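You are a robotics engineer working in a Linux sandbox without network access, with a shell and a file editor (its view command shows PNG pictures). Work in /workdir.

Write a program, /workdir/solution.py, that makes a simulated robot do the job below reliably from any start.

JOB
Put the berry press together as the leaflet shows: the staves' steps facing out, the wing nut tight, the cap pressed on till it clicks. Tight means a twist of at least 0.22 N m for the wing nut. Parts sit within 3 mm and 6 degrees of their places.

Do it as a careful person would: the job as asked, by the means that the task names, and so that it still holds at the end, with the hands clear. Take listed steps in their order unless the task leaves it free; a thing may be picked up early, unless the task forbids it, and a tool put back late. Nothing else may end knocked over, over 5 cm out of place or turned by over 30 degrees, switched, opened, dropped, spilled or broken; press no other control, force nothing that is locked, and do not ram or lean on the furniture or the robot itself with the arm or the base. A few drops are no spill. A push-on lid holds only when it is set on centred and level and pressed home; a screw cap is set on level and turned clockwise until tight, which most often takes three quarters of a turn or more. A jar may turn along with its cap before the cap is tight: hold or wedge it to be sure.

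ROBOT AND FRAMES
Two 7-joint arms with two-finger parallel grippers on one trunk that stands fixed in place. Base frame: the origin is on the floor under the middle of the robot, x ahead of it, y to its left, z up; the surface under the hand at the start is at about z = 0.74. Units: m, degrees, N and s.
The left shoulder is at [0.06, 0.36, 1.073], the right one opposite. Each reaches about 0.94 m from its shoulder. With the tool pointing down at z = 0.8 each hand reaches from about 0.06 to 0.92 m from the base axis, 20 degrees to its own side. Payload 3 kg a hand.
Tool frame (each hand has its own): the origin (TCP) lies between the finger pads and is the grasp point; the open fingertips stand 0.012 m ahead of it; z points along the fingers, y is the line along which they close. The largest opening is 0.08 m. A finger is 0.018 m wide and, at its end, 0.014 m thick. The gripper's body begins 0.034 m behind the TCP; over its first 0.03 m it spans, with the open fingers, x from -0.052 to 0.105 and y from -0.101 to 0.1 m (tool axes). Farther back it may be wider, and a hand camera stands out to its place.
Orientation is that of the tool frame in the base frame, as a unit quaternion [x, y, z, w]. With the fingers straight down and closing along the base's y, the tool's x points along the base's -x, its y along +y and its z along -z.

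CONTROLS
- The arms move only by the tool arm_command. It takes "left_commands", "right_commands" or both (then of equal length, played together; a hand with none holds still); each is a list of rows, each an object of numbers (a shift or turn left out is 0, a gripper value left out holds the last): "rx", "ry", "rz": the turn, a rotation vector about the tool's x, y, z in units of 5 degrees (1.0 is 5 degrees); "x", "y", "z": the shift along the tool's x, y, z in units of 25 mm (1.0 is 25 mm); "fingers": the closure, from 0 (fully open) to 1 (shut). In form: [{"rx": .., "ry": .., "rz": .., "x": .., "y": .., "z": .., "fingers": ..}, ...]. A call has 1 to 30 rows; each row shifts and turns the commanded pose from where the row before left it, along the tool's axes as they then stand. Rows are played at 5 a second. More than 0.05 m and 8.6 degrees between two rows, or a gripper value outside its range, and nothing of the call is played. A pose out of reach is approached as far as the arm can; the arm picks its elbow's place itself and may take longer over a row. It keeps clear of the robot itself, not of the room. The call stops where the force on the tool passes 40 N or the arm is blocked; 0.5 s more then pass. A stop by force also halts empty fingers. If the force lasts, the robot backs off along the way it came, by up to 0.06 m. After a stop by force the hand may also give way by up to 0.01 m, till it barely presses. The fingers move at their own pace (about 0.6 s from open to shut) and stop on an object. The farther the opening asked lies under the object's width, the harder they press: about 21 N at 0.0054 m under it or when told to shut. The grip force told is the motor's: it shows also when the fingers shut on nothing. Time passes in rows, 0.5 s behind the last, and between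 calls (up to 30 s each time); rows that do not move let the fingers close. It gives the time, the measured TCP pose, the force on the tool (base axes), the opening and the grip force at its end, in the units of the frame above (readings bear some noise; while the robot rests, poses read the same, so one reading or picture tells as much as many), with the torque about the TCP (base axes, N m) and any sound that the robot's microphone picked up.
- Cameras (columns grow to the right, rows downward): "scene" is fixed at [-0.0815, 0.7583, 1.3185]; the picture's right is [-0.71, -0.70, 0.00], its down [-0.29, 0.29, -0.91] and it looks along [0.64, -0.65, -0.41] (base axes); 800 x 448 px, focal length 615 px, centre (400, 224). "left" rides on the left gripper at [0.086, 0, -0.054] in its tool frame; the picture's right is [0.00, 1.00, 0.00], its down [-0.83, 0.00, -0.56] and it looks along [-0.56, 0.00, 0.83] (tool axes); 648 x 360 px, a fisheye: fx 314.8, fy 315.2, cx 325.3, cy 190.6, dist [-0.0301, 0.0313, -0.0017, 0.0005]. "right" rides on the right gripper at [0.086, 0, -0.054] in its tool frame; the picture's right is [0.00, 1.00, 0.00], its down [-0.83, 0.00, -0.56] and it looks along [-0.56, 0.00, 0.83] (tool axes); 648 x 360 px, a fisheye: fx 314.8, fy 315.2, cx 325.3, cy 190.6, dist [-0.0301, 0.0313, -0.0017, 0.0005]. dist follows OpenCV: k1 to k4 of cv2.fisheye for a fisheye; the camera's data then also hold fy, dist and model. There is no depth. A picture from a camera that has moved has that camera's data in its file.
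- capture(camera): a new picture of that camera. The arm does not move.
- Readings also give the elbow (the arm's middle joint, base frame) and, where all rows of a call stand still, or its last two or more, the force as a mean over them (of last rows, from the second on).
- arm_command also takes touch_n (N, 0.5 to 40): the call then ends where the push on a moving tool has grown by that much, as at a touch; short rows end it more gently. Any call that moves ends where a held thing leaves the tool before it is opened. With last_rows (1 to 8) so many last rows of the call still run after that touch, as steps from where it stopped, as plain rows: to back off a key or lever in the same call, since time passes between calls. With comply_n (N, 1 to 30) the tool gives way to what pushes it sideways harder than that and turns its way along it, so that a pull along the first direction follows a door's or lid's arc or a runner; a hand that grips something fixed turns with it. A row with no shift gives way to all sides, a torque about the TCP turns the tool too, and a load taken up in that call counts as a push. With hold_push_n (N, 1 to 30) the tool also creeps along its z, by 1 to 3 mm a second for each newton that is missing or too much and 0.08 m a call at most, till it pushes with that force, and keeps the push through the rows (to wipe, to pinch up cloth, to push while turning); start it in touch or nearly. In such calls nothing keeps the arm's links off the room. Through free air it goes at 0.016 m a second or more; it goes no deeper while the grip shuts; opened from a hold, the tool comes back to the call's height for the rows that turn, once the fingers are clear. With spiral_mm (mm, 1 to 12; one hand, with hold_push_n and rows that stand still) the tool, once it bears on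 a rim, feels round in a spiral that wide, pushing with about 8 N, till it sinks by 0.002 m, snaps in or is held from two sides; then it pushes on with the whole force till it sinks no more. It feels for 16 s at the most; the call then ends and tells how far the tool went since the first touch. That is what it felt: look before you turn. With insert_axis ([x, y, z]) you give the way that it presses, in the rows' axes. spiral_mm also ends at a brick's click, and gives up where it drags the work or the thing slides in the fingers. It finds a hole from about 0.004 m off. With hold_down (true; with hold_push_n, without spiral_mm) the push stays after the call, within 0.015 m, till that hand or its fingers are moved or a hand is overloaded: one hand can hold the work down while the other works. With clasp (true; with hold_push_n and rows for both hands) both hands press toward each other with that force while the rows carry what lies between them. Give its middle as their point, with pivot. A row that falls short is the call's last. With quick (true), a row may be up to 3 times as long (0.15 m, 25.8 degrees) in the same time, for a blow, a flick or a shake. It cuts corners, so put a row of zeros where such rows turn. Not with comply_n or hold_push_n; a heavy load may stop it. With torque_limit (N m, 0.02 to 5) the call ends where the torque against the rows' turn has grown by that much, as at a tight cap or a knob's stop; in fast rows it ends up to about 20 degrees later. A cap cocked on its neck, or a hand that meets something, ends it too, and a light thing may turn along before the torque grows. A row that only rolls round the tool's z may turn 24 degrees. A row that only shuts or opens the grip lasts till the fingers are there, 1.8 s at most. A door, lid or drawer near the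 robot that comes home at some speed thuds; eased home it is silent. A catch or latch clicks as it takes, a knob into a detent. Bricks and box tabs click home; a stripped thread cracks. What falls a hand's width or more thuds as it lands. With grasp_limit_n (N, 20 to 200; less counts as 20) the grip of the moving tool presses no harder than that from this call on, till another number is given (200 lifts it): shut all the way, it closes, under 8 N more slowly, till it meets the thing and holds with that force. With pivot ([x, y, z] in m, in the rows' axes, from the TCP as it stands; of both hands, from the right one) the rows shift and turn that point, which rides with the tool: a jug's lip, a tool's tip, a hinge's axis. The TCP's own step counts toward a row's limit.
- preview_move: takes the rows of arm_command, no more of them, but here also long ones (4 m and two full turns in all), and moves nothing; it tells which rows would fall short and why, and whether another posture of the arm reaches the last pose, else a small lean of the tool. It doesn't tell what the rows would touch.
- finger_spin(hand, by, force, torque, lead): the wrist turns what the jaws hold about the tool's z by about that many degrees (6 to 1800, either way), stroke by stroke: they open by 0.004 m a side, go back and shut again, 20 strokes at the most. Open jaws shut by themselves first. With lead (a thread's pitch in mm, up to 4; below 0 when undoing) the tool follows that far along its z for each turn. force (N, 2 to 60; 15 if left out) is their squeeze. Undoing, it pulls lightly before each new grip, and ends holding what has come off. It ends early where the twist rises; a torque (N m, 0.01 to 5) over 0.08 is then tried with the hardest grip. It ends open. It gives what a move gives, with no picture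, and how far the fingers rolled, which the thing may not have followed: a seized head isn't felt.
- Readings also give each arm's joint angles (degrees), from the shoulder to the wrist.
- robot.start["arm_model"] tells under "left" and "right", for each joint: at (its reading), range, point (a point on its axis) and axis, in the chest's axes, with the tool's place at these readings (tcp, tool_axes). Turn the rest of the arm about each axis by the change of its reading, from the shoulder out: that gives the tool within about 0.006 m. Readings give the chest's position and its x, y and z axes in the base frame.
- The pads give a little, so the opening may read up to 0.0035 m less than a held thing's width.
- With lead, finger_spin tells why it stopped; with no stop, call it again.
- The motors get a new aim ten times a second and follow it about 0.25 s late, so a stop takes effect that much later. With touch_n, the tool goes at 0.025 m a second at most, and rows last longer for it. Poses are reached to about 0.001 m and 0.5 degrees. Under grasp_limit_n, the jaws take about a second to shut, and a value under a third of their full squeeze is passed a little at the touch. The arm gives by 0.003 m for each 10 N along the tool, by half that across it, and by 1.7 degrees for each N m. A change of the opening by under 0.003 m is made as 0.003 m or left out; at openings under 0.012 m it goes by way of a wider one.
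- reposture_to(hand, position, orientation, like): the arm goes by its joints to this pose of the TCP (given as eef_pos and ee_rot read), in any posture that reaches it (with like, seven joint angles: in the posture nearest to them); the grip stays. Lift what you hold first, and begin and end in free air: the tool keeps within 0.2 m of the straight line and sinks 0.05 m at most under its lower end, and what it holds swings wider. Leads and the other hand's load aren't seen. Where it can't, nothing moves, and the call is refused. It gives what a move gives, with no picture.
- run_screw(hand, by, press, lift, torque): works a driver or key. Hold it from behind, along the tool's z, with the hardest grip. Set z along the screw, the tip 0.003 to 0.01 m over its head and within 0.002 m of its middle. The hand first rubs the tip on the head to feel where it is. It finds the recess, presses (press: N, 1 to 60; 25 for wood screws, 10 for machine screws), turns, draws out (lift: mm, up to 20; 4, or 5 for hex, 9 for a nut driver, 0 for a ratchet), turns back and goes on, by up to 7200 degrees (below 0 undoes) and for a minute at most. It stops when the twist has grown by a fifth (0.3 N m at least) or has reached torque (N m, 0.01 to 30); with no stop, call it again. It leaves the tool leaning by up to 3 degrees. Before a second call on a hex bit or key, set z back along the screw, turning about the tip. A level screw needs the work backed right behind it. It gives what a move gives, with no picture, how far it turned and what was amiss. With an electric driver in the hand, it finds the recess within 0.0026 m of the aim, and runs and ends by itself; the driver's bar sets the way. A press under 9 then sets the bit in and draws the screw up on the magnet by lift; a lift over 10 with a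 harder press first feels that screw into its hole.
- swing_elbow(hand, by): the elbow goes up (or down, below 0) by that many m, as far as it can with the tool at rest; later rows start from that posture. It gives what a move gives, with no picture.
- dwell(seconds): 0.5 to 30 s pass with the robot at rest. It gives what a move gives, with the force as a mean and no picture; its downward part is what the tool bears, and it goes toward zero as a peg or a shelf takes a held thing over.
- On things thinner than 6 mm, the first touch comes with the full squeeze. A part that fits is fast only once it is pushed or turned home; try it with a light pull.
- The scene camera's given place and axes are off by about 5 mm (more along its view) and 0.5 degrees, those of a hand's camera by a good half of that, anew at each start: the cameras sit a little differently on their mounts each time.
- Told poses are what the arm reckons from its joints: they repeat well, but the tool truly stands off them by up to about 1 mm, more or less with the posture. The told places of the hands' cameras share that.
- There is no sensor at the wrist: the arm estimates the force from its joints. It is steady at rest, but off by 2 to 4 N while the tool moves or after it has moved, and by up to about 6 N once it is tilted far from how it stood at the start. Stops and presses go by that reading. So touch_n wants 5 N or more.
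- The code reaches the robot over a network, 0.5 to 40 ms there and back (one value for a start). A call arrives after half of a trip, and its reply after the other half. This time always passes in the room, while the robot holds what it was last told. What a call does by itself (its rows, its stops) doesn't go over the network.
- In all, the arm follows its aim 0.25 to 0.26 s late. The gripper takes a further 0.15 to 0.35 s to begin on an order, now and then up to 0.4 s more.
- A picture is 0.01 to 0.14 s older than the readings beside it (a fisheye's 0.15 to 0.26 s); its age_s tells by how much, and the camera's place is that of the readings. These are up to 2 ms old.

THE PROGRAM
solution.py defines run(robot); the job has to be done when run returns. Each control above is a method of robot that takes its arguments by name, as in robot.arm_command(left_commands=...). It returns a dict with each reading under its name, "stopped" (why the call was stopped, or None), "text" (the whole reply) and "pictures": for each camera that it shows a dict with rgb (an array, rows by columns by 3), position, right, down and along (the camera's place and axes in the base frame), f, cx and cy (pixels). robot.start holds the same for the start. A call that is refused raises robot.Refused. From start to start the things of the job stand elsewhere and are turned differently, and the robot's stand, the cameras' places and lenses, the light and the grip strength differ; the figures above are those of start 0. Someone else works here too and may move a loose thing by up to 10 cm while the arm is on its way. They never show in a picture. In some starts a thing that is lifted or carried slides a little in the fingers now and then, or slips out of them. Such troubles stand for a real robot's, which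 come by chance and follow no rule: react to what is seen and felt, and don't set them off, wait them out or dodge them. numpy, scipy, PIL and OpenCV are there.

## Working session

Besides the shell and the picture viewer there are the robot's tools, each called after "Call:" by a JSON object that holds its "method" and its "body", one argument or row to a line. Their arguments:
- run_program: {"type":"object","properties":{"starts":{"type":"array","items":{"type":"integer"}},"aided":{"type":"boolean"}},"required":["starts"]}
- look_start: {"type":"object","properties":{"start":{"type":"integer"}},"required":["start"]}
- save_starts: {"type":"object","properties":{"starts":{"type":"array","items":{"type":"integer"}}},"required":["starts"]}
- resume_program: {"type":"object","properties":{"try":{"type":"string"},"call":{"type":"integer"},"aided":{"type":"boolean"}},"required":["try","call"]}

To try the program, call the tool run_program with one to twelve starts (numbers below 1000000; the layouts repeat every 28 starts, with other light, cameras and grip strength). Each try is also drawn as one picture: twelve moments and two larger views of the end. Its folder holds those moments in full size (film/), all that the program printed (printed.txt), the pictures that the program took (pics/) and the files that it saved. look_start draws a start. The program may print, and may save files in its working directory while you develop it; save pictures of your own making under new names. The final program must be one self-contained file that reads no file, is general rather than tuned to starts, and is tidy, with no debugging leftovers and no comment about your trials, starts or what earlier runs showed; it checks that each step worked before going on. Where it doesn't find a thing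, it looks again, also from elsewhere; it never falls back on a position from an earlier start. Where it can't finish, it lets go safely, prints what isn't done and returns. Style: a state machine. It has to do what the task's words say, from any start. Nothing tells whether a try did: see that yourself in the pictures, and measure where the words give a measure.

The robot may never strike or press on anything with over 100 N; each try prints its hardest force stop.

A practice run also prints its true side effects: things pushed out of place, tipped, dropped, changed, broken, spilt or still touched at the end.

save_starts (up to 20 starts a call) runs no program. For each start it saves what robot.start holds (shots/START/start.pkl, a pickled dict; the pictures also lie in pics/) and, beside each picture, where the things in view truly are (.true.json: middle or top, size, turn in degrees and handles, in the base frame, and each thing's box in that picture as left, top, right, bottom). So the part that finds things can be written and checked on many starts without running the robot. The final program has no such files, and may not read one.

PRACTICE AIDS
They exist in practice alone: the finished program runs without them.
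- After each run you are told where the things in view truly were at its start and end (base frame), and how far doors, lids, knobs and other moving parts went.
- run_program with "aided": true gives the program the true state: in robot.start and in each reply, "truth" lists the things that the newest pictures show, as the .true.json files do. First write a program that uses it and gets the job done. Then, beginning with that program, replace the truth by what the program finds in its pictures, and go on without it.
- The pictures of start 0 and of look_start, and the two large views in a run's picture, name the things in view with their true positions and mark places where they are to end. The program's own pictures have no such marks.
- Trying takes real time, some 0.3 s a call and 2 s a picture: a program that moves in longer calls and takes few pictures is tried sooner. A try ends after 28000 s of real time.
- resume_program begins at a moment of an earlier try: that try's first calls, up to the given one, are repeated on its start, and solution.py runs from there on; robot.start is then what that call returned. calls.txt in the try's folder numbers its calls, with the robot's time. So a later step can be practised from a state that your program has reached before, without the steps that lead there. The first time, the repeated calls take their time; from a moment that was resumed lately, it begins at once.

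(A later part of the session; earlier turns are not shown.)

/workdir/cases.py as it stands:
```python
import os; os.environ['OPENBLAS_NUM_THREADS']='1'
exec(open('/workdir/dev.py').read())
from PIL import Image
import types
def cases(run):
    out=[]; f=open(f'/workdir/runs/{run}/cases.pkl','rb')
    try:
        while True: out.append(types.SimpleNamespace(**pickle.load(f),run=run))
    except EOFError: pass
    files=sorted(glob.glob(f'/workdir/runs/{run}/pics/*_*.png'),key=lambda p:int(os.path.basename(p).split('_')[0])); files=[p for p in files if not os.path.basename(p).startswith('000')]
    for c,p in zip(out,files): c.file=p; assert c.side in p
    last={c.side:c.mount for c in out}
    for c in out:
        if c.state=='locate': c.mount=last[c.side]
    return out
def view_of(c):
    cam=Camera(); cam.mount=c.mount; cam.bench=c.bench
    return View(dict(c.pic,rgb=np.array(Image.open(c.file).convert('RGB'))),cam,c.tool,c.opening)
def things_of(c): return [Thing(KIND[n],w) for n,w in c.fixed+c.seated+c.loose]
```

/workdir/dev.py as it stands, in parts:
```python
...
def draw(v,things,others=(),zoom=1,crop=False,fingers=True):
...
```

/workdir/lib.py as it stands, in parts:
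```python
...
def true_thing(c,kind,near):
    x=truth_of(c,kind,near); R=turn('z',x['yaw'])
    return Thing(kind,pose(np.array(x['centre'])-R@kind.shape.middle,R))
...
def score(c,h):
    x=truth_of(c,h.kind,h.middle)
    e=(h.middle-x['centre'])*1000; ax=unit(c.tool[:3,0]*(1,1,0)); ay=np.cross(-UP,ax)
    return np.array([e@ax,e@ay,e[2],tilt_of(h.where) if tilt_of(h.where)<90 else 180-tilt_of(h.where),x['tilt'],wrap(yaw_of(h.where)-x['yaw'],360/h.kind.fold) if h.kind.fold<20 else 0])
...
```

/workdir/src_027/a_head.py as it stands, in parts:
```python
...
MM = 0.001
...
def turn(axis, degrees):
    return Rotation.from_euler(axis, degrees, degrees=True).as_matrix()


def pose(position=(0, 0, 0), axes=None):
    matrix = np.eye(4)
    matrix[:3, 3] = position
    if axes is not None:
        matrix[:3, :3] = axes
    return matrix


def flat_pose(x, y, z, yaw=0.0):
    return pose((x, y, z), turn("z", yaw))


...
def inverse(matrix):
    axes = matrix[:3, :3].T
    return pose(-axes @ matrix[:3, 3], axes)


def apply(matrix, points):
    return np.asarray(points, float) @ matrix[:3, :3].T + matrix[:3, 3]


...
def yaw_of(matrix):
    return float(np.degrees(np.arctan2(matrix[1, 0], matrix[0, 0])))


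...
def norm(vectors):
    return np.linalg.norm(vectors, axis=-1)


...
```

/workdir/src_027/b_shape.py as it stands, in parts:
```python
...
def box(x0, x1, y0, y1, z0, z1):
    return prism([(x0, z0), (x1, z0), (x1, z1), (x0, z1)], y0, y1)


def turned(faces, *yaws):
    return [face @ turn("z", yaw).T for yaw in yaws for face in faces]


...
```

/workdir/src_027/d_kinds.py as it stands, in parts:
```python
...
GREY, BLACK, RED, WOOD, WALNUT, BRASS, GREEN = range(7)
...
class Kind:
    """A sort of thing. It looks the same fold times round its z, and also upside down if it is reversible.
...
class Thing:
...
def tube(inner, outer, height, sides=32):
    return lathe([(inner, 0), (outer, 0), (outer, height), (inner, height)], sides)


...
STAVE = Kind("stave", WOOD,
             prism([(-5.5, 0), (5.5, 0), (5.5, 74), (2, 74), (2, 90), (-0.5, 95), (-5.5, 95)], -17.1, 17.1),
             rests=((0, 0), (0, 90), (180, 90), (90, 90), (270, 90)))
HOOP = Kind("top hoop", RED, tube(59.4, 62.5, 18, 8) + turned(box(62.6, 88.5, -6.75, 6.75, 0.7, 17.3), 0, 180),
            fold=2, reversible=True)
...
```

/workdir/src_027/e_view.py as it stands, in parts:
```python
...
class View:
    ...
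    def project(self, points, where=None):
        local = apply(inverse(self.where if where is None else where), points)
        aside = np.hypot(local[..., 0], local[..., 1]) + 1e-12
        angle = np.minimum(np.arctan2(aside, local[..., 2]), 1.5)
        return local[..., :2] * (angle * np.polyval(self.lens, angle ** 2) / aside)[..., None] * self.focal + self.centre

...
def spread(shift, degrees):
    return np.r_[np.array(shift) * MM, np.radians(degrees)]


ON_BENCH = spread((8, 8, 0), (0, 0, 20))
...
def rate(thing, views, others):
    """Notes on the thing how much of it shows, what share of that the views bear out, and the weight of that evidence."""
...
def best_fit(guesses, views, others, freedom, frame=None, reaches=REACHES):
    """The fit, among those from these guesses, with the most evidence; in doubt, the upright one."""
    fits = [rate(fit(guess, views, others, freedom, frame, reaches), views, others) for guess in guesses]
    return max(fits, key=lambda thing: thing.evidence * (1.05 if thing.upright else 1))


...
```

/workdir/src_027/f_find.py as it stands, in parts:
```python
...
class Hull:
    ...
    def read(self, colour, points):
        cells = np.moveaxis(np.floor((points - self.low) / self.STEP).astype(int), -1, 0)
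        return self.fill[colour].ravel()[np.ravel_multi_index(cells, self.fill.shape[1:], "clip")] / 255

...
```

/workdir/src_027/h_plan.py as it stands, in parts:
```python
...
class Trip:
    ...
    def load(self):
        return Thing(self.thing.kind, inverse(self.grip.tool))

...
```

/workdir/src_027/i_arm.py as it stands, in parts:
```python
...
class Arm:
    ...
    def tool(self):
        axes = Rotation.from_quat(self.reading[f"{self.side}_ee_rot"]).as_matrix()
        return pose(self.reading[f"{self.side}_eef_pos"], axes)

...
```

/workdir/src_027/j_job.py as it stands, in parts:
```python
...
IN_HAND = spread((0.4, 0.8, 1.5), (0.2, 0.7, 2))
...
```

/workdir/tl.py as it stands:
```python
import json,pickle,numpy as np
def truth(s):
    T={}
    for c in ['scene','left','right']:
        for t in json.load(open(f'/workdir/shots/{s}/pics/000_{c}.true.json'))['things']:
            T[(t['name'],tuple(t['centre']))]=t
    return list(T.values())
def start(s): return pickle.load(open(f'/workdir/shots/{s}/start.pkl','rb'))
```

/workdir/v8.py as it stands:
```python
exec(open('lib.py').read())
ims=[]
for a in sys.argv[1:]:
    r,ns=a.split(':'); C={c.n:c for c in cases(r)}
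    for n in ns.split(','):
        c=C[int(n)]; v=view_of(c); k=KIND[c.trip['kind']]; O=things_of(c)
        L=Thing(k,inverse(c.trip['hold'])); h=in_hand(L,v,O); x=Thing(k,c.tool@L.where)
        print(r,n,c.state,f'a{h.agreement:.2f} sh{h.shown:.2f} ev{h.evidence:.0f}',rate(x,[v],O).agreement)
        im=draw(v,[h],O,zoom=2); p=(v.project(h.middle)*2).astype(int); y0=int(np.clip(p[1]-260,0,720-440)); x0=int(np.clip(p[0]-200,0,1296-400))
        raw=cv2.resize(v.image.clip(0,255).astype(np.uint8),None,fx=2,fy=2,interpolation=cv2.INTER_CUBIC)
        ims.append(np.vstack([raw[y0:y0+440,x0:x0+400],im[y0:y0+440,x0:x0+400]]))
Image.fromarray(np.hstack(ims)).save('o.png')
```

View /workdir/o.png

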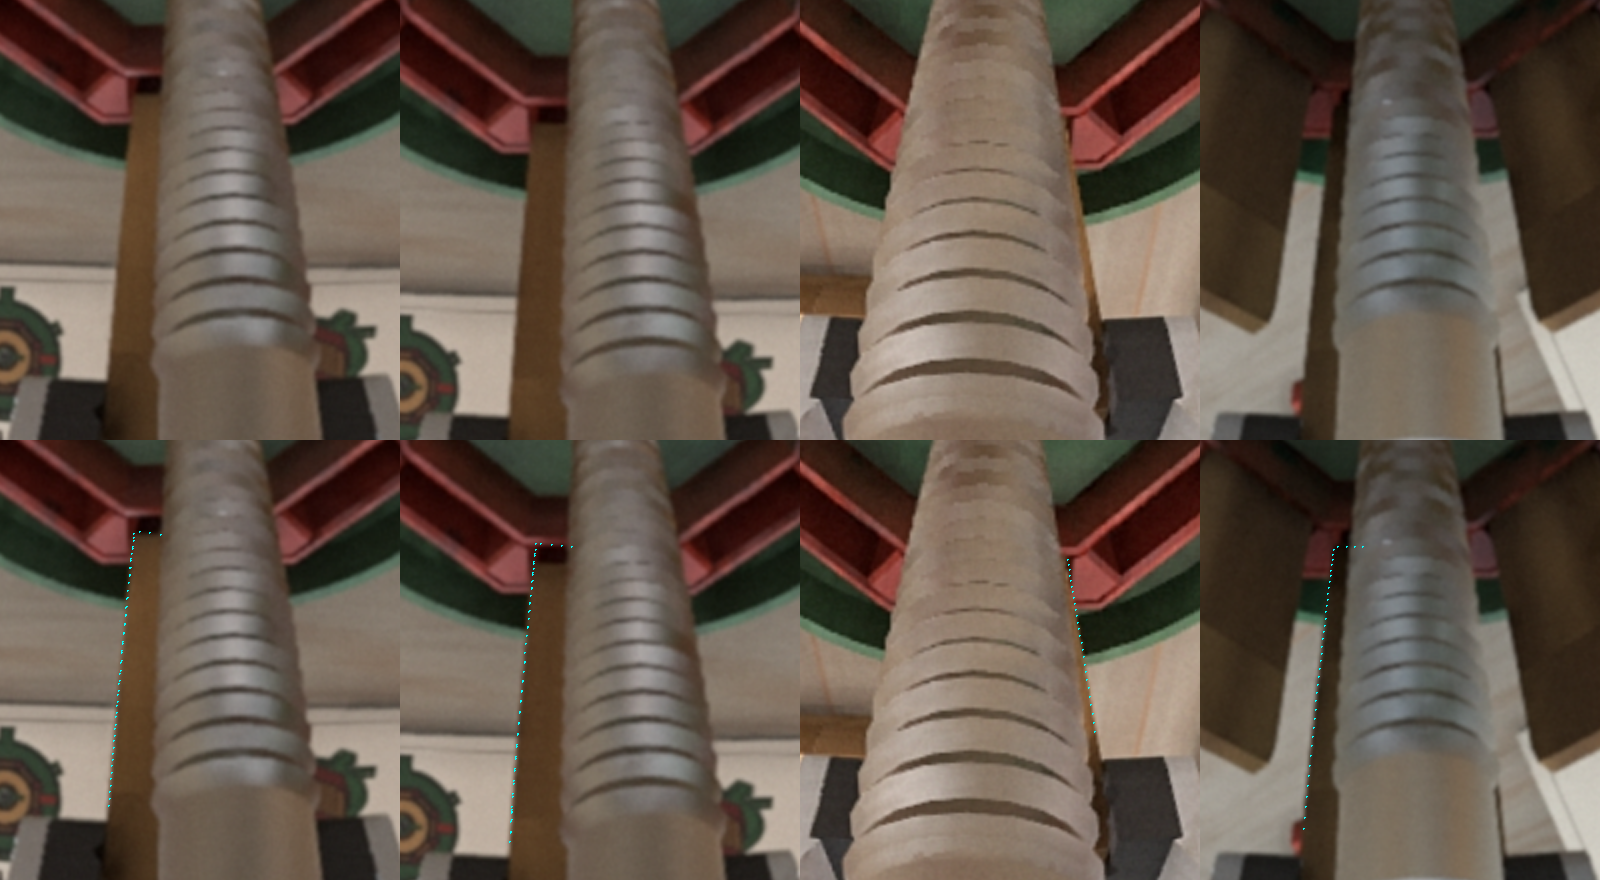

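```bash
cd /workdir; cat rec.py; python rec.py 027_start31 349 353 | cut -c1-420; python rec.py 027_start33 348 351 | cut -c1-420; sed -n '63,68p;94,101p' runs/027_start39/log.txt | cut -c1-220
```

```text
import pickle,sys,numpy as np
from scipy.spatial.transform import Rotation
def rec(run):
    out=[]; f=open(f'/workdir/runs/{run}/rec.pkl','rb')
    try:
        while True: out.append(pickle.load(f))
    except EOFError: return out
if __name__=='__main__':
    np.set_printoptions(suppress=True,precision=1,linewidth=250)
    R=rec(sys.argv[1])
    for n in range(int(sys.argv[2]),int(sys.argv[3])+1):
        name,kw,r=R[n]
        if name=='capture':
            t=[(x['centre'],x['yaw'],x['tilt']) for x in r.get('truth') or [] if len(sys.argv)>4 and sys.argv[4] in x['name']]; print(n,'capture',t); continue
        if 'refused' in r: print(n,r); continue
        h=kw.get('hand') or ('left' if 'left_commands' in kw else 'right'); rows=kw.get(h+'_commands',[])
        M=Rotation.from_quat(r[h+'_ee_rot']).as_matrix()
        print(n,h[0],r['clock'],len(rows),{k:v for k,v in kw.items() if k in('touch_n','torque_limit')},rows[0].get('fingers','') if rows else name,np.array(r[h+'_eef_pos'])*1000,f'yaw{np.degrees(np.arctan2(-M[1,0],-M[0,0])):.0f} lean{np.degrees(np.arccos(-M[2,2])):.1f}','op',r[h+'_opening'],'F',r[h+'_wrist_force'],'Tz',r[h+'_torque'][2],np.array(r[h+'_joint angles']).astype(int),(r['stopped'] or '')[:70],r.get('heard',''))
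349 r 831.6 1 {} 0.0 [680.3 -50.6 904.2] yaw155 lean0.3 op 0.08 F [-0.6, 0.8, -0.5] Tz -0.03 [   1   40   30   91  -23   55 -115]  
350 r 833.1 5 {}  [680.4 -50.  949.1] yaw155 lean0.3 op 0.08 F [-0.6, 0.3, -1.9] Tz -0.2 [   1   36   31   90  -21   59 -116]  
351 r 842.1 30 {}  [ 720.8 -430.4  909.6] yaw52 lean0.2 op 0.08 F [-1.2, 1.1, -1.4] Tz -0.05 [-13  30   8  99  -6  50 -54]  
352 r 844.0 7 {}  [ 728.1 -498.3  869.8] yaw34 lean0.3 op 0.08 F [-0.9, 0.1, -1.0] Tz -0.06 [-15  37   4  95  -3  47 -43]  
353 r 848.9 21 {}  [730.3 -58.  990.3] yaw170 lean0.2 op 0.08 F [-1.5, 0.0, -1.4] Tz -0.12 [   1   42   33   73  -23   69 -134]  
348 r 836.4 1 {} 0.0 [679.9  50.1 904.2] yaw164 lean0.1 op 0.0801 F [0.5, 0.0, 0.3] Tz 0.1 [   5   54   42   73  -37   66 -113]  
349 r 837.9 5 {}  [679.7  50.1 949.1] yaw164 lean0.1 op 0.0801 F [2.6, 0.0, -0.5] Tz 0.08 [   4   51   44   72  -35   70 -114]  
350 r 845.3 25 {}  [ 365.6 -424.8 1119.5] yaw1 lean0.0 op 0.0801 F [1.6, -0.1, 0.0] Tz 0.06 [-42 -50  24 150  19  77 -31]  
351 r 851.2 26 {}  [729.7  41.7 990.3] yaw170 lean0.1 op 0.0801 F [1.8, -0.6, -1.1] Tz 0.22 [  11   59   43   49  -36   81 -127]  
choose #172 t389.2 stave [558.4 256.5 787.5] left w8 l12 z98 c6.4 cpu3.0
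  approach #177 t403.2 e[-0.1  0.1  0.5] dy-0 tilt0/0 true[558. 257. 787.] h75
  pick #179 t408.8 op6.5
    #182 lin in_hand a0.87 seen[ 0.1 -0.3  1.9] 4 true slide[ 0.8 -0.2  0.6] tilt0/0 err[-0.8 -0.   1.3] dy4
line_up #182 t418.4 FAILED Mishap the stave has slid too far in the fingers
  recover #182 t418.4 
choose #263 t587.5 pressing plate [459.4 105.3 766. ] right w32 l0 z54 c2.1 cpu7.0
  approach #266 t602.4 e[-0.4  0.9  0. ] dy0 tilt0/0 true[460. 105. 766.] h76
pick #269 t609.6 FAILED Mishap the fingers didn't close on the pressing plate
  recover #270 t610.7 
  survey #309 t669.4 
    #309 seated top hoop True a0.76 sh0.73 d[ 1.  -0.   1.6] 0.4 e[-0.8  0.   0. ] dy0 tilt0/0 true[ 681. -100.  861.]
  take_stock #309 t669.4 rack:0.60 pres:0.75 spac:0.71 spac:0.69 wing:0.66 wash:0.71 cap:0.67
choose #309 t669.4 pressing plate [514.2 163.1 766. ] right w32 l0 z54 c2.1 cpu7.9
```

```bash
cd /workdir; sed -n '209,222p' runs/027_start35/log.txt | cut -c1-200; python v8.py 027_start35:567,572,574 027_start39:256
```

```text
choose #553 t1147.4 spacer [939.7 387.  752. ] left w48 l35 z25 c7.7 cpu2.1
  approach #557 t1158.5 e[-2.2 -1.5  0. ] dy0 tilt0/0 true[940. 388. 752.] h108
  pick #559 t1166.6 op47.1
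    #562 lin in_hand a0.91 seen[-0.1  0.8  1.2] 0 true slide[-2.6  0.5 -0.5] tilt0/0 err[2.6 0.3 1.7] dy0
    #564 ins in_hand a0.92 seen[-0.1  0.4  1.5] 0 true slide[-1.9 -0.5  0.4] tilt0/0 err[1.8 1.  1.1] dy0
    # 565  the force on the tool changed by as much as   [679.5   1.2 911.2] F [-2.1, 3.7, -1.0] T [-0.25, -0.3, 0.17] op 0.0471
  try_again #566 t1183.1 
    #567 lin in_hand a0.89 seen[0.1 0.2 1.9] 1 true slide[-1.5 -0.9  0.2] tilt3/0 err[1.6 1.1 1.7] dy0
    #569 ins in_hand a0.91 seen[0.1 0.6 2.1] 1 true slide[-1.6  0.   0.1] tilt2/0 err[1.7 0.6 2. ] dy0
    # 570  the force on the tool changed by as much as   [680.1  -0.8 934.5] F [-4.3, 4.5, 1.1] T [-0.05, -0.04, -0.03] op 0.0463
  try_again #571 t1189.3 
    #572 lin in_hand a0.56 seen[-0.   0.3  4.8] 0 true slide[-1.8 -0.2  0.8] tilt15/0 err[1.7 0.6 4. ] dy0 SLIDE ERR
    #574 ins in_hand a0.57 seen[ 0.   0.1 -0.1] 0 true slide[-2.1 -0.9 -4.4] tilt15/0 err[2.1 1.  4.3] dy0 SLIDE ERR
    # 575  the force on the tool changed by as much as   [679.5  -0.4 932.2] F [-1.9, 2.1, -1.0] T [-0.11, -0.05, 0.09] op 0.0462
027_start35 567 line_up a0.89 sh0.71 ev214 0.5019322555760907
027_start35 572 line_up a0.56 sh0.74 ev88 0.23942332326827373
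027_start35 574 insert a0.57 sh0.74 ev97 0.5410422125615336
027_start39 256 line_up a0.84 sh0.06 ev113 0.4614319289253403
```

View /workdir/o.png

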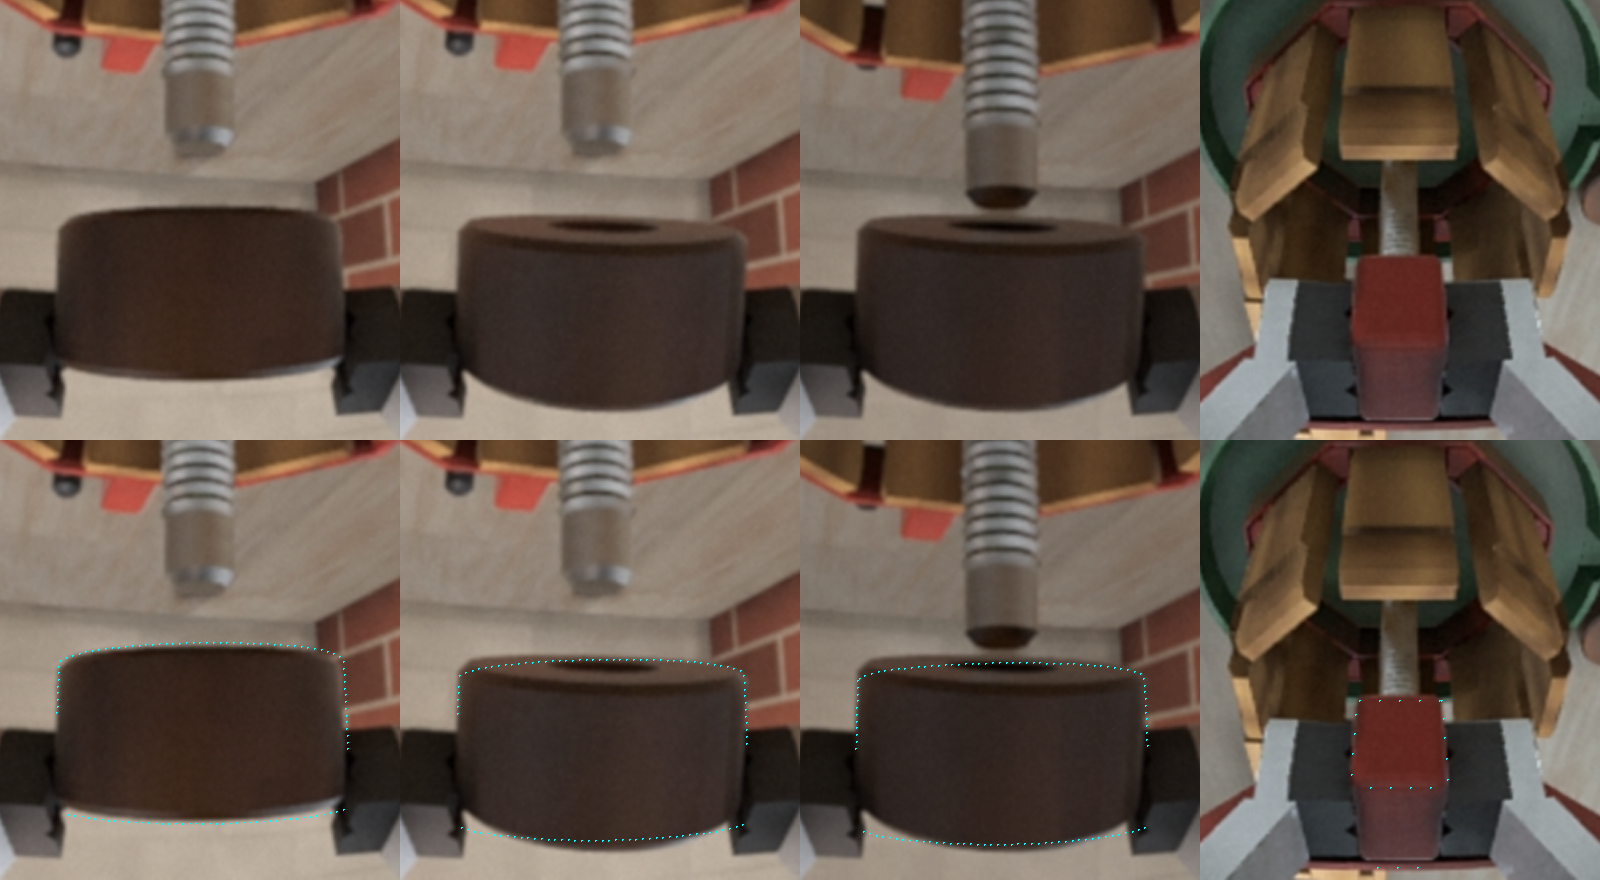

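```bash
cd /workdir; python rec.py 027_start39 264 271 plate | cut -c1-300; python rec.py 027_start35 554 572 spacer| cut -c1-220
```

```text
264 r 600.9 27 {}  [460.5 104.7 869.5] yaw97 lean0.1 op 0.0316 F [-1.0, -0.1, -1.6] Tz -0.02 [ 62  27 -14 113   9  40 -54]  
265 r 602.4 1 {} 0.375 [460.5 104.6 869.5] yaw97 lean0.1 op 0.0496 F [-1.0, 0.0, -1.7] Tz -0.03 [ 62  27 -14 113   9  40 -54]  
266 capture [([0.46, 0.105, 0.766], 103.0, 0)]
267 r 607.0 9 {'touch_n': 8}  [459.3 106.5 794.3] yaw101 lean0.1 op 0.0496 F [-0.5, 1.2, -0.8] Tz 0.11 [ 61  36 -11 111  12  33 -60]  
268 r 608.3 1 {} 1.0 [459.3 106.5 794.3] yaw101 lean0.1 op 0.0 F [-0.4, 1.2, -0.8] Tz 0.11 [ 61  36 -11 111  12  33 -60]  
269 r 609.6 1 {} 0.375 [459.3 106.5 794.3] yaw101 lean0.1 op 0.05 F [-0.5, 1.0, -0.8] Tz 0.1 [ 61  36 -11 111  12  33 -60]  
270 r 610.7 1 {} 0.30000000000000004 [459.3 106.5 794.3] yaw101 lean0.1 op 0.0561 F [-0.4, 1.2, -0.6] Tz 0.11 [ 61  36 -11 111  12  33 -60]  
271 r 614.3 15 {}  [ 729.3 -107.9  989.8] yaw170 lean0.2 op 0.0561 F [-2.2, -0.5, -0.7] Tz -0.02 [  27   34   -9   81    6   64 -152]  
554 l 1156.8 30 {}  [939.3 386.9 872.5] yaw6 lean34.8 op 0.05 F [1.0, -0.9, 2.6] Tz 0.21 [  4  65 -10  57  10  22   0]  
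555 l 1157.5 1 {}  [939.3 386.8 872.5] yaw6 lean34.8 op 0.05 F [1.0, -0.8, 2.4] Tz 0.2 [  4  65 -10  57  10  22   0]  
556 l 1158.5 1 {} 0.17499999999999993 [939.3 386.8 872.5] yaw6 lean34.8 op 0.066 F [1.0, -0.9, 2.4] Tz 0.21 [  4  65 -10  57  10  22   0]  
557 capture [([0.781, 0.501, 0.752], 162.0, 0), ([0.94, 0.388, 0.752], 99.0, 0)]
558 l 1164.6 12 {'touch_n': 8}  [937.7 386.8 765.3] yaw12 lean34.9 op 0.066 F [1.7, -2.8, 2.0] Tz 0.29 [  5  83 -15  40   9  22  13]  
559 l 1166.6 1 {} 1.0 [937.6 386.7 765.2] yaw12 lean34.9 op 0.0471 F [1.7, -3.0, 2.1] Tz 0.28 [  5  83 -15  40   9  22  13]  
560 l 1173.3 30 {}  [690.   13.6 976.1] yaw-72 lean35.0 op 0.0471 F [-0.9, 0.4, -0.3] Tz 0.08 [ -8  32  39 105  14  25 -62]  
561 l 1174.5 3 {}  [680.8  -0.3 970.5] yaw-75 lean35.1 op 0.0471 F [-0.6, 0.7, -0.8] Tz 0.13 [ -8  33  40 105  14  26 -63]  
562 capture [([0.781, 0.501, 0.752], 162.0, 0), ([0.681, -0.003, 0.957], 12.0, 0)]
563 l 1176.7 5 {'touch_n': 8}  [680.   -0.3 952.6] yaw-75 lean35.1 op 0.0471 F [-0.5, 0.7, 0.8] Tz 0.06 [ -8  35  39 105  13  24 -64]  
564 capture [([0.781, 0.501, 0.752], 162.0, 0), ([0.681, -0.002, 0.94], 12.0, 0)]
565 l 1181.6 30 {'touch_n': 8}  [679.5   1.2 911.2] yaw-75 lean35.0 op 0.0471 F [-2.1, 3.7, -1.0] Tz 0.17 [ -7  39  38 105  12  20 -66] stopped in row 20 (left hand): the force on the tool changed by as muc 
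566 l 1183.1 5 {}  [679.8  -0.8 959.8] yaw-75 lean35.1 op 0.0471 F [-0.5, 0.5, -0.9] Tz -0.04 [ -8  34  40 105  13  24 -64]  
567 capture [([0.781, 0.501, 0.752], 162.0, 0), ([0.681, -0.002, 0.947], 12.0, 3)]
568 l 1184.9 5 {'touch_n': 8}  [680.5  -2.4 952.9] yaw-75 lean35.3 op 0.0471 F [-0.2, 0.6, -1.2] Tz -0.04 [ -7  35  39 105  13  23 -63]  
569 capture [([0.781, 0.501, 0.752], 162.0, 0), ([0.681, -0.004, 0.94], 12.0, 2)]
570 l 1188.0 30 {'touch_n': 8}  [680.1  -0.8 934.5] yaw-74 lean35.2 op 0.0463 F [-4.3, 4.5, 1.1] Tz -0.03 [ -7  37  39 105  13  21 -64] stopped in row 11 (left hand): the force on the tool changed by as muc 
571 l 1189.3 4 {}  [680.2  -2.3 959.2] yaw-75 lean35.3 op 0.0462 F [-0.2, 2.4, -0.2] Tz -0.01 [ -8  34  40 105  13  23 -63]  
572 capture [([0.781, 0.501, 0.752], 162.0, 0), ([0.681, -0.004, 0.947], 4.0, 15)]
```

```bash
cd /workdir; cat > t20.py <<'E'
exec(open('lib.py').read())
import collections
runs=sys.argv[1:]; R=[]
for r in runs:
  key=None; cnt=0
  for c in cases(r):
    if c.state not in('line_up','insert','let_go') or not c.trip or not c.trip['on_press']: continue
    k=tuple(c.trip['pick'][:3,3]); cnt=cnt+1 if k==key else 0; key=k
    if cnt>6 or (r.endswith('41') and 260<c.n<1030): continue
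    v=view_of(c); kind=KIND[c.trip['kind']]; O=things_of(c); L=Thing(kind,inverse(c.trip['hold'])); x=Thing(kind,c.tool@L.where)
    s1=rate(x,[v],O).shown; s0=rate(x,[v],[]).shown
    frame = flat_pose(*v.tool[:3, 3], yaw_of(v.tool)); local = inverse(frame) @ v.tool @ L.where
    def fitted(sideways=(0,), downward=(0,), swings=(0,), skews=(0,)):
        slides = [pose((x * MM, 0, -z * MM), turn("y", swing) @ turn("z", skew)) for x, z, swing, skew in itertools.product(sideways, downward, swings, skews)]
        return best_fit([Thing(kind, frame @ slide @ local) for slide in slides], [v], O, IN_HAND, frame)
    a=fitted(); b=fitted(downward=(-4,0,4,8,12),skews=(-8,0,8) if kind is STAVE else (0,)); d=fitted(swings=(-24,-18,-12,-6,6,12,18,24))
    try: R.append((r,c.n,c.state,kind.name,s1/max(s0,1e-6),[(h.agreement,h.evidence,score(c,h)) for h in (a,b,d)]))
    except ValueError: pass
pickle.dump(R,open(f't20_{runs[0]}.pkl','wb'))
E
(python t20.py 027_start31 027_start33 027_start35 024_start32 & python t20.py 027_start37 027_start39 027_start41 023_start30; wait)
cat > t21.py <<'E'
import pickle,glob,numpy as np,collections
np.set_printoptions(suppress=True,precision=1,linewidth=200)
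R=sum((pickle.load(open(f,'rb')) for f in glob.glob('t20_*.pkl')),[]); print(len(R))
G=collections.defaultdict(list)
for r in R: G[r[3],r[2]].append(r)
for k,v in sorted(G.items()):
    ok=[r for r in v if r[4]>.65]
    if ok: E=np.array([r[5][0][2] for r in ok]); print(k,len(v),len(ok),'ratio',np.percentile([r[4] for r in v],[0,25,50]).round(2).tolist(),'a',np.percentile([r[5][0][0] for r in ok],[0,50]).round(2).tolist(),'mean',E[:,:3].mean(0),'sd',E[:,:3].std(0))
for r in R:
    (a,ea,sa),(b,eb,sb),(d,ed,sd)=r[5]
    if r[4]>.65 and (max(eb,ed)>1.25*max(ea,0)+15 or sa[4]>4): print(r[:4],f'{r[4]:.2f}',*[f'a{a:.2f} e{e:.0f} {s}' for a,e,s in r[5]])
print(np.histogram([r[4] for r in R if r[3]=='stave'],np.arange(0,1.11,.1))[0])
E
python t21.py
```

```text
426
('cap', 'insert') 11 11 ratio [1.0, 1.0, 1.0] a [0.64, 0.76] mean [-1.4  0.3  0.5] sd [0.9 0.8 1.1]
('cap', 'let_go') 7 7 ratio [1.0, 1.0, 1.0] a [0.63, 0.74] mean [-1.1 -0.   1.1] sd [1.1 0.4 0.3]
('cap', 'line_up') 12 12 ratio [1.0, 1.0, 1.0] a [0.67, 0.76] mean [-1.3  0.7  0.5] sd [0.9 0.8 0.9]
('pressing plate', 'insert') 8 8 ratio [1.0, 1.0, 1.0] a [0.72, 0.77] mean [-0.1  0.3  1. ] sd [0.8 0.5 0.5]
('pressing plate', 'let_go') 7 7 ratio [0.89, 0.93, 0.95] a [0.67, 0.79] mean [-0.7  0.3  0.8] sd [0.6 0.5 0.4]
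('pressing plate', 'line_up') 8 8 ratio [1.0, 1.0, 1.0] a [0.73, 0.78] mean [-0.2  0.2  0.7] sd [0.6 0.7 0.5]
('socket ring', 'insert') 8 8 ratio [0.81, 0.88, 0.88] a [0.79, 0.82] mean [-0.9 -0.1  1.2] sd [0.3 0.6 0.3]
('socket ring', 'let_go') 7 7 ratio [0.77, 0.84, 0.88] a [0.79, 0.81] mean [-1.2  0.   1.5] sd [0.5 0.4 0.6]
('socket ring', 'line_up') 8 8 ratio [1.0, 1.0, 1.0] a [0.75, 0.79] mean [-1.1 -0.2  1.4] sd [0.6 0.6 0.6]
('spacer', 'insert') 18 18 ratio [1.0, 1.0, 1.0] a [0.57, 0.73] mean [-0.1 -0.   0.7] sd [1.1 0.7 1.1]
('spacer', 'let_go') 13 13 ratio [0.87, 0.87, 0.87] a [0.39, 0.57] mean [-0.1  0.2  0.2] sd [0.5 0.8 0.6]
('spacer', 'line_up') 19 19 ratio [1.0, 1.0, 1.0] a [0.4, 0.72] mean [ 0.1 -0.   0.5] sd [1.1 0.7 1.3]
('stave', 'insert') 81 29 ratio [0.08, 0.31, 0.42] a [0.62, 0.76] mean [-0.5 -0.2  0.9] sd [1.2 0.9 1.1]
('stave', 'let_go') 57 16 ratio [0.0, 0.05, 0.14] a [0.63, 0.7] mean [-0.1 -0.1  0.8] sd [0.8 0.8 1.1]
('stave', 'line_up') 86 79 ratio [0.15, 1.0, 1.0] a [0.46, 0.84] mean [-0.7 -0.1  0.7] sd [0.7 0.9 0.9]
('top hoop', 'insert') 8 8 ratio [1.0, 1.0, 1.0] a [0.61, 0.71] mean [-0.9  0.3  0.4] sd [0.6 0.3 3.5]
('top hoop', 'let_go') 7 6 ratio [0.48, 1.0, 1.0] a [0.6, 0.74] mean [-0.9 -0.1  1.2] sd [0.8 0.4 1.3]
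('top hoop', 'line_up') 8 8 ratio [1.0, 1.0, 1.0] a [0.6, 0.66] mean [-1.1  0.1  1. ] sd [0.5 0.5 0.9]
('washer', 'insert') 8 8 ratio [1.0, 1.0, 1.0] a [0.79, 0.83] mean [-0.5  0.2  1.2] sd [0.8 0.8 1.1]
('washer', 'let_go') 7 7 ratio [0.73, 0.75, 0.76] a [0.7, 0.75] mean [-0.6  0.1  1.2] sd [0.8 0.7 0.2]
('washer', 'line_up') 8 8 ratio [1.0, 1.0, 1.0] a [0.78, 0.83] mean [-0.3  0.2  1.5] sd [0.9 0.7 0.6]
('wing nut', 'insert') 11 11 ratio [1.0, 1.0, 1.0] a [0.68, 0.74] mean [-1.3  0.7 -0.2] sd [1.3 0.8 1.4]
('wing nut', 'let_go') 7 7 ratio [0.92, 0.93, 0.95] a [0.58, 0.68] mean [-0.7  0.   0.7] sd [0.8 0.4 0.8]
('wing nut', 'line_up') 12 12 ratio [1.0, 1.0, 1.0] a [0.69, 0.74] mean [-1.5  0.6 -0.2] sd [1.6 0.8 1.5]
('027_start33', 191, 'insert', 'top hoop') 1.00 a0.61 e75 [ 0.1 -0.   1.1  0.2  0.  -1. ] a0.75 e100 [ 0.3  0.2  2.4  0.2  0.  -1. ] a0.75 e125 [ 1.  -0.  -5.8  5.8  0.  -1.2]
('027_start33', 193, 'let_go', 'top hoop') 1.00 a0.60 e70 [ 0.6 -0.5  0.4  0.2  0.  -0.9] a0.75 e95 [ 0.8 -0.2  2.2  0.2  0.  -0.8] a0.76 e130 [ 1.5 -0.2 -6.   5.6  0.  -0.9]
('027_start35', 109, 'line_up', 'stave') 0.79 a0.86 e192 [ 0.5 -1.5  0.9  0.2  1.  -7.5] a0.80 e242 [  0.4  -1.7   0.9   0.2   1.  -10.6] a0.81 e260 [ 4.4 -0.9  0.6  5.2  1.  -8.2]
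('027_start35', 111, 'insert', 'stave') 0.75 a0.89 e182 [ 0.8 -1.6  1.4  0.6  1.  -6.7] a0.81 e232 [  0.8  -2.    1.8   0.5   1.  -11.5] a0.81 e243 [ 4.5 -1.2  1.1  5.6  1.  -8.1]
('027_start35', 114, 'line_up', 'stave') 0.70 a0.88 e180 [ 0.5 -1.4  1.7  0.2  1.  -8.3] a0.86 e256 [  0.5  -1.7   1.8   0.2   1.  -11.2] a0.84 e257 [ 4.2 -0.9  1.4  5.2  1.  -8.7]
('027_start35', 203, 'line_up', 'stave') 0.78 a0.46 e57 [-1.3 -1.8 -4.6  0.4  0.  -6.7] a0.77 e242 [ -0.3  -1.9   0.7   0.4   0.  -10.6] a0.61 e172 [ 4.1 -1.1 -5.5  5.5  0.  -7.9]
('027_start35', 572, 'line_up', 'spacer') 1.00 a0.40 e42 [ 1.8 -0.7 -2.3  0.4 15.   0. ] a0.56 e88 [ 1.7 -0.6  4.   0.5 15.   0. ] a0.60 e217 [ 7.1 -0.2 -2.5 24.2 15.   0. ]
('027_start35', 574, 'insert', 'spacer') 1.00 a0.57 e97 [ 2.1 -1.   4.3  0.2 15.   0. ] a0.57 e97 [ 2.1 -1.   4.3  0.2 15.   0. ] a0.51 e127 [ 4.5 -0.6  2.1 16.7 15.   0. ]
('027_start35', 577, 'line_up', 'spacer') 1.00 a0.52 e77 [ 2.1 -1.   4.1  0.2 15.   0. ] a0.58 e100 [ 2.1 -0.8  4.9  0.4 15.   0. ] a0.52 e136 [ 3.9 -0.1  2.1 12.3 15.   0. ]
('027_start35', 629, 'let_go', 'washer') 0.76 a0.70 e156 [-0.6 -0.7  1.2  0.3  1.   0. ] a0.73 e167 [-0.3 -0.8  2.   0.3  1.   0. ] a0.84 e210 [-1.4 -0.7  2.   5.   1.   0. ]
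('027_start35', 643, 'let_go', 'wing nut') 0.94 a0.58 e171 [-0.4 -0.5  0.9  0.3  4.  -0. ] a0.66 e203 [-0.1 -0.8  2.   0.6  4.  -0.5] a0.76 e270 [-1.  -0.6  0.6  5.3  4.  -0.2]
('024_start32', 244, 'line_up', 'top hoop') 1.00 a0.60 e60 [-0.8 -0.6  0.8  0.3  0.  -1.1] a0.60 e60 [-0.8 -0.6  0.8  0.3  0.  -1.1] a0.75 e116 [ 0.1 -1.  -6.   5.9  0.  -1.5]
('024_start32', 246, 'insert', 'top hoop') 1.00 a0.64 e75 [-0.2  0.1  1.   0.2  0.  -0.7] a0.72 e80 [ 0.  -0.2  2.6  0.3  0.  -1.1] a0.80 e115 [ 0.7  0.  -5.8  5.5  0.  -0.9]
('024_start32', 248, 'let_go', 'top hoop') 1.00 a0.66 e76 [-0.6  0.   0.1  0.1  0.  -0.5] a0.66 e76 [-0.6  0.   0.1  0.1  0.  -0.5] a0.76 e119 [ 0.3 -0.1 -6.8  5.7  0.  -0.8]
('024_start32', 279, 'let_go', 'spacer') 0.87 a0.42 e94 [-0.1  1.   1.7  2.1  1.   0. ] a0.56 e157 [-0.4  0.9  0.2  0.4  1.   0. ] a0.47 e134 [-1.4  0.8  1.8  3.9  1.   0. ]
('027_start37', 66, 'line_up', 'stave') 1.00 a0.82 e285 [-1.6 -1.2  0.   1.   1.   0.3] a0.82 e401 [-0.7 -0.3  2.2  1.   1.   3.1] a0.77 e276 [ 4.4 -1.6 -0.   6.2  1.  -1. ]
('027_start37', 68, 'insert', 'stave') 1.00 a0.82 e285 [-1.1 -0.8  0.   1.3  1.   0.4] a0.82 e398 [-0.3  0.   1.5  0.4  1.   3. ] a0.78 e280 [ 3.3 -1.1  0.3  3.8  1.  -0.7]
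('027_start37', 75, 'let_go', 'stave') 1.00 a0.71 e221 [-1.1 -1.6 -0.8  0.4  0.   0. ] a0.70 e306 [-0.8 -0.7  3.   0.3  0.   3.1] a0.70 e208 [-5.3 -1.3 -0.2  5.2  0.   1.1]
('027_start39', 182, 'line_up', 'stave') 1.00 a0.86 e268 [-1.3 -1.  -0.3  0.4  0.   0.7] a0.87 e375 [-0.8  0.   1.3  0.4  0.   4.4] a0.75 e245 [ 4.  -1.3 -0.2  5.8  0.  -0. ]
('027_start39', 256, 'line_up', 'top hoop') 1.00 a0.60 e74 [-0.8  0.1  1.7  0.1  0.   0.5] a0.84 e113 [-0.6 -0.   3.5  0.3  0.   0.6] a0.75 e113 [ 0.1  0.2 -5.4  5.6  0.   0.7]
('027_start39', 258, 'insert', 'top hoop') 1.00 a0.80 e95 [-1.2  0.1  4.4  0.2  0.  -0.5] a0.80 e95 [-1.2  0.1  4.4  0.2  0.  -0.5] a0.81 e134 [-0.6  0.4 -4.3  5.5  0.  -0.3]
('023_start30', 171, 'insert', 'top hoop') 1.00 a0.83 e137 [-0.7  0.7 -8.1  0.2  6.  -1. ] a0.83 e137 [-0.7  0.7 -8.1  0.2  6.  -1. ] a0.69 e93 [-0.8  0.5 -0.7  6.   6.  -1.1]
('023_start30', 250, 'line_up', 'wing nut') 1.00 a0.76 e265 [-3.3  1.5 -2.1  0.6  5.   0.1] a0.76 e265 [-3.3  1.5 -2.1  0.6  5.   0.1] a0.68 e228 [-3.9  1.5 -1.3  5.8  5.   0.1]
('023_start30', 255, 'line_up', 'wing nut') 1.00 a0.75 e253 [-3.9  1.7 -2.5  0.5  5.  -0.2] a0.75 e253 [-3.9  1.7 -2.5  0.5  5.  -0.2] a0.64 e210 [-4.4  1.7 -1.6  5.7  5.  -0.4]
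[25 24  8 22 15  5  1  5  8 14 97]
```

```bash
cd /workdir; cat > t22.py <<'E'
exec(open('lib.py').read())
for a in ('027_start35:572,574,582,596,643,629','023_start30:171,250,255','024_start32:244,279','027_start33:191','027_start39:256','027_start37:66'):
  r,ns=a.split(':'); C={c.n:c for c in cases(r)}
  for n in ns.split(','):
    c=C[int(n)]; v=view_of(c); kind=KIND[c.trip['kind']]; O=things_of(c)
    L=Thing(kind,inverse([x for x in C.values() if x.trip and np.allclose(x.trip['pick'],c.trip['pick'])][0].trip['hold']))
    frame = flat_pose(*v.tool[:3, 3], yaw_of(v.tool)); local = inverse(frame) @ v.tool @ L.where
    def fitted(F,sideways=(0,), downward=(0,), swings=(0,), skews=(0,)):
        slides = [pose((x * MM, 0, -z * MM), turn("y", swing) @ turn("z", skew)) for x, z, swing, skew in itertools.product(sideways, downward, swings, skews)]
        return best_fit([Thing(kind, frame @ slide @ local) for slide in slides], [v], O, F, frame)
    H=[fitted(IN_HAND),fitted(IN_HAND,(-6,0,6),(-7,0,7,14),(-30,-20,-10,0,10,20,30)),fitted(spread((1.5,.8,3),(.2,5,2)),(0,),(-4,2,8),(-30,-20,-10,0,10,20,30))]
    print(r[-2:],n,kind.name[:6],*[f'a{h.agreement:.2f} e{h.evidence:.0f} {score(c,h)[:5]}' for h in H])
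E
python t22.py
```

```text
35 572 spacer a0.40 e42 [ 1.8 -0.7 -2.3  0.4 15. ] a0.61 e190 [ 4.  -0.1  0.4 10.2 15. ] a0.73 e257 [ 1.8 -0.6  0.8 14.6 15. ]
35 574 spacer a0.37 e31 [ 2.2 -1.  -0.7  0.2 15. ] a0.71 e227 [ 0.6 -0.9 -1.1 19.2 15. ] a0.67 e222 [ 6.1 -0.8 -2.  22.5 15. ]
35 582 spacer a0.34 e19 [ 1.4 -0.3 -1.7  0.4 16. ] a0.61 e197 [ 3.7  0.1  0.6 10.1 16. ] a0.77 e284 [ 1.3 -0.1  0.9 15.3 16. ]
35 596 spacer a0.41 e38 [ 2.6 -1.1  1.7  0.2  4. ] a0.58 e79 [ 4.7 -1.3 -0.9  9.8  4. ] a0.59 e93 [ 4.3 -1.5 -1.5 11.6  4. ]
35 643 wing n a0.58 e171 [-0.4 -0.5  0.9  0.3  4. ] a0.58 e219 [ 5.8 -0.8  6.1  0.8  4. ] a0.78 e279 [-1.7 -0.6  0.1  5.5  4. ]
35 629 washer a0.70 e156 [-0.6 -0.7  1.2  0.3  1. ] a0.74 e208 [ 3.7 -0.7  8.1  8.7  1. ] a0.84 e213 [-0.3 -0.7  2.9  4.2  1. ]
30 171 top ho a0.60 e81 [-1.6  0.6 -1.4  6.   6. ] a0.57 e100 [4.4 0.6 3.8 6.  6. ] a0.82 e135 [-0.8  0.4 -7.3  0.8  6. ]
30 250 wing n a0.79 e300 [0.6 1.4 0.3 4.4 5. ] a0.79 e300 [0.6 1.4 0.3 4.4 5. ] a0.78 e300 [0.8 1.4 0.4 4.6 5. ]
30 255 wing n a0.74 e276 [-0.1  1.5 -0.   4.1  5. ] a0.74 e276 [-0.1  1.5 -0.   4.1  5. ] a0.74 e276 [-0.1  1.5  0.   4.7  5. ]
32 244 top ho a0.60 e60 [-0.8 -0.6  0.8  0.3  0. ] a0.69 e106 [ 5.2 -0.7  6.4  0.3  0. ] a0.74 e115 [ 0.7 -0.9 -5.8  6.1  0. ]
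32 279 spacer a0.42 e94 [-0.1  1.   1.7  2.1  1. ] a0.48 e152 [5.7 2.4 4.5 2.1 1. ] a0.57 e161 [-0.   1.   0.9  0.1  1. ]
33 191 top ho a0.61 e75 [ 0.1 -0.   1.1  0.2  0. ] a0.81 e137 [6.2 0.2 6.8 0.2 0. ] a0.87 e148 [ 0.2 -0.1 -3.9  4.2  0. ]
39 256 top ho a0.60 e74 [-0.8  0.1  1.7  0.1  0. ] a0.74 e124 [ 5.3 -0.7  6.9  0.1  0. ] a0.85 e142 [-0.7 -0.3 -4.1  4.3  0. ]
37 66 stave a0.82 e285 [-1.6 -1.2  0.   1.   1. ] a0.78 e293 [ 0.6 -1.9 -3.7  9.   1. ] a0.84 e303 [-1.2 -1.   1.4  1.   1. ]
```

```bash
cd /workdir; grep -h -A2 "choose.*top hoop" runs/027_*/log.txt | grep pick | tr -d '\n'; cat > t23.py <<'E'
exec(open('lib.py').read())
C=[c for r in ('027_start31','027_start33','027_start35','027_start37','027_start39','024_start32') for c in cases(r) if c.trip and c.trip['kind']=='top hoop' and c.state in('approach','line_up')]
for c in C: c.v=view_of(c); c.O=[t for t in things_of(c) if t.kind is not HOOP]
ims=[]
for c in C[:4]:
    t=true_thing(c,HOOP,c.tool[:3,3]); im=draw(c.v,[t],c.O,zoom=3); 
    lug=min((apply(t.where,(s*.08,0,.009)) for s in(1,-1)),key=lambda p:norm(p-c.tool[:3,3])); p=(c.v.project(lug)*3).astype(int)
    y0=int(np.clip(p[1]-220,0,1080-440)); ims.append(im[y0:y0+440,p[0]-190:p[0]+190])
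Image.fromarray(np.hstack(ims)).save('o.png')
E
python t23.py
```

```text
  pick #188 t425.3 op13.7  pick #186 t428.8 op13.9  pick #525 t1080.8 op13.8  pick #226 t489.5 op13.8  pick #253 t569.1 op13.6  pick #1049 t2409.4 op13.7
```

View /workdir/o.png

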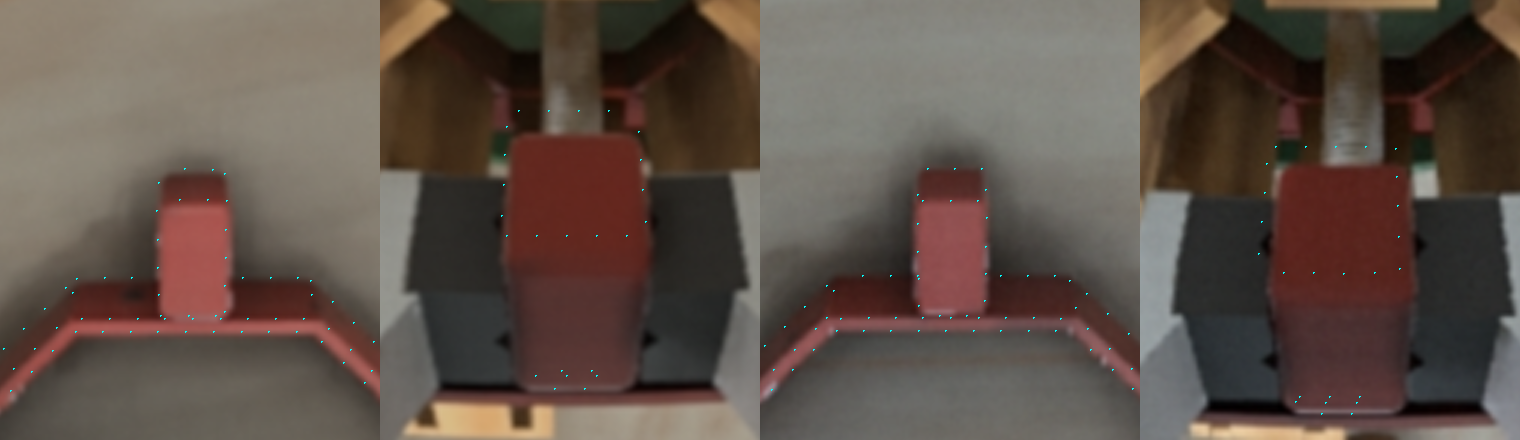

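```bash
cd /workdir; cat > t24.py <<'E'
exec(open('t23.py').read().split('ims=[]')[0])
for x1,w,z0,z1 in ((88.5,6.75,.7,17.3),(87.5,7,.7,17.3),(87.5,7,1.2,17.3),(87,7,1,17.5),(86.5,7,.7,17.5),(87.5,7.2,1.2,17.6),(86.5,7.2,1.2,17.6)):
    K=Kind('top hoop',RED,tube(59.4,62.5,18,8)+turned(box(62.6,x1,-w,w,z0,z1),0,180),fold=2,reversible=True); NAME[K]='top hoop'; A=[];B=[]
    for c in C:
        if c.state=='approach': h=best_fit([true_thing(c,K,c.tool[:3,3])],[c.v],c.O,ON_BENCH); A.append(h.agreement)
        else:
            frame=flat_pose(*c.tool[:3,3],yaw_of(c.tool)); h=best_fit([Thing(K,c.tool@inverse(c.trip['hold']))],[c.v],c.O,IN_HAND,frame); B.append((h.agreement,*score(c,h)[:3]))
    print(x1,w,z0,z1,np.round(np.mean(A),2),np.round(np.array(B)[:,0],2).tolist(),np.mean(B,0)[1:])
E
python t24.py
```

```text
88.5 6.75 0.7 17.3 0.74 [0.74, 0.64, 0.71, 0.66, 0.6, 0.6] [-1.1 -0.1  1.2]
87.5 7 0.7 17.3 0.74 [0.79, 0.71, 0.72, 0.7, 0.7, 0.59] [-1.1 -0.2  1. ]
87.5 7 1.2 17.3 0.73 [0.8, 0.71, 0.71, 0.64, 0.73, 0.68] [-1.  -0.2  0.9]
87 7 1 17.5 0.72 [0.73, 0.67, 0.58, 0.72, 0.83, 0.74] [-1.  -0.2  0.8]
86.5 7 0.7 17.5 0.71 [0.69, 0.65, 0.63, 0.77, 0.85, 0.7] [-1.  -0.2  0.7]
87.5 7.2 1.2 17.6 0.72 [0.7, 0.66, 0.66, 0.67, 0.71, 0.56] [-1.  -0.2  0.8]
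86.5 7.2 1.2 17.6 0.72 [0.67, 0.65, 0.56, 0.53, 0.78, 0.67] [-1.  -0.3  0.7]
```

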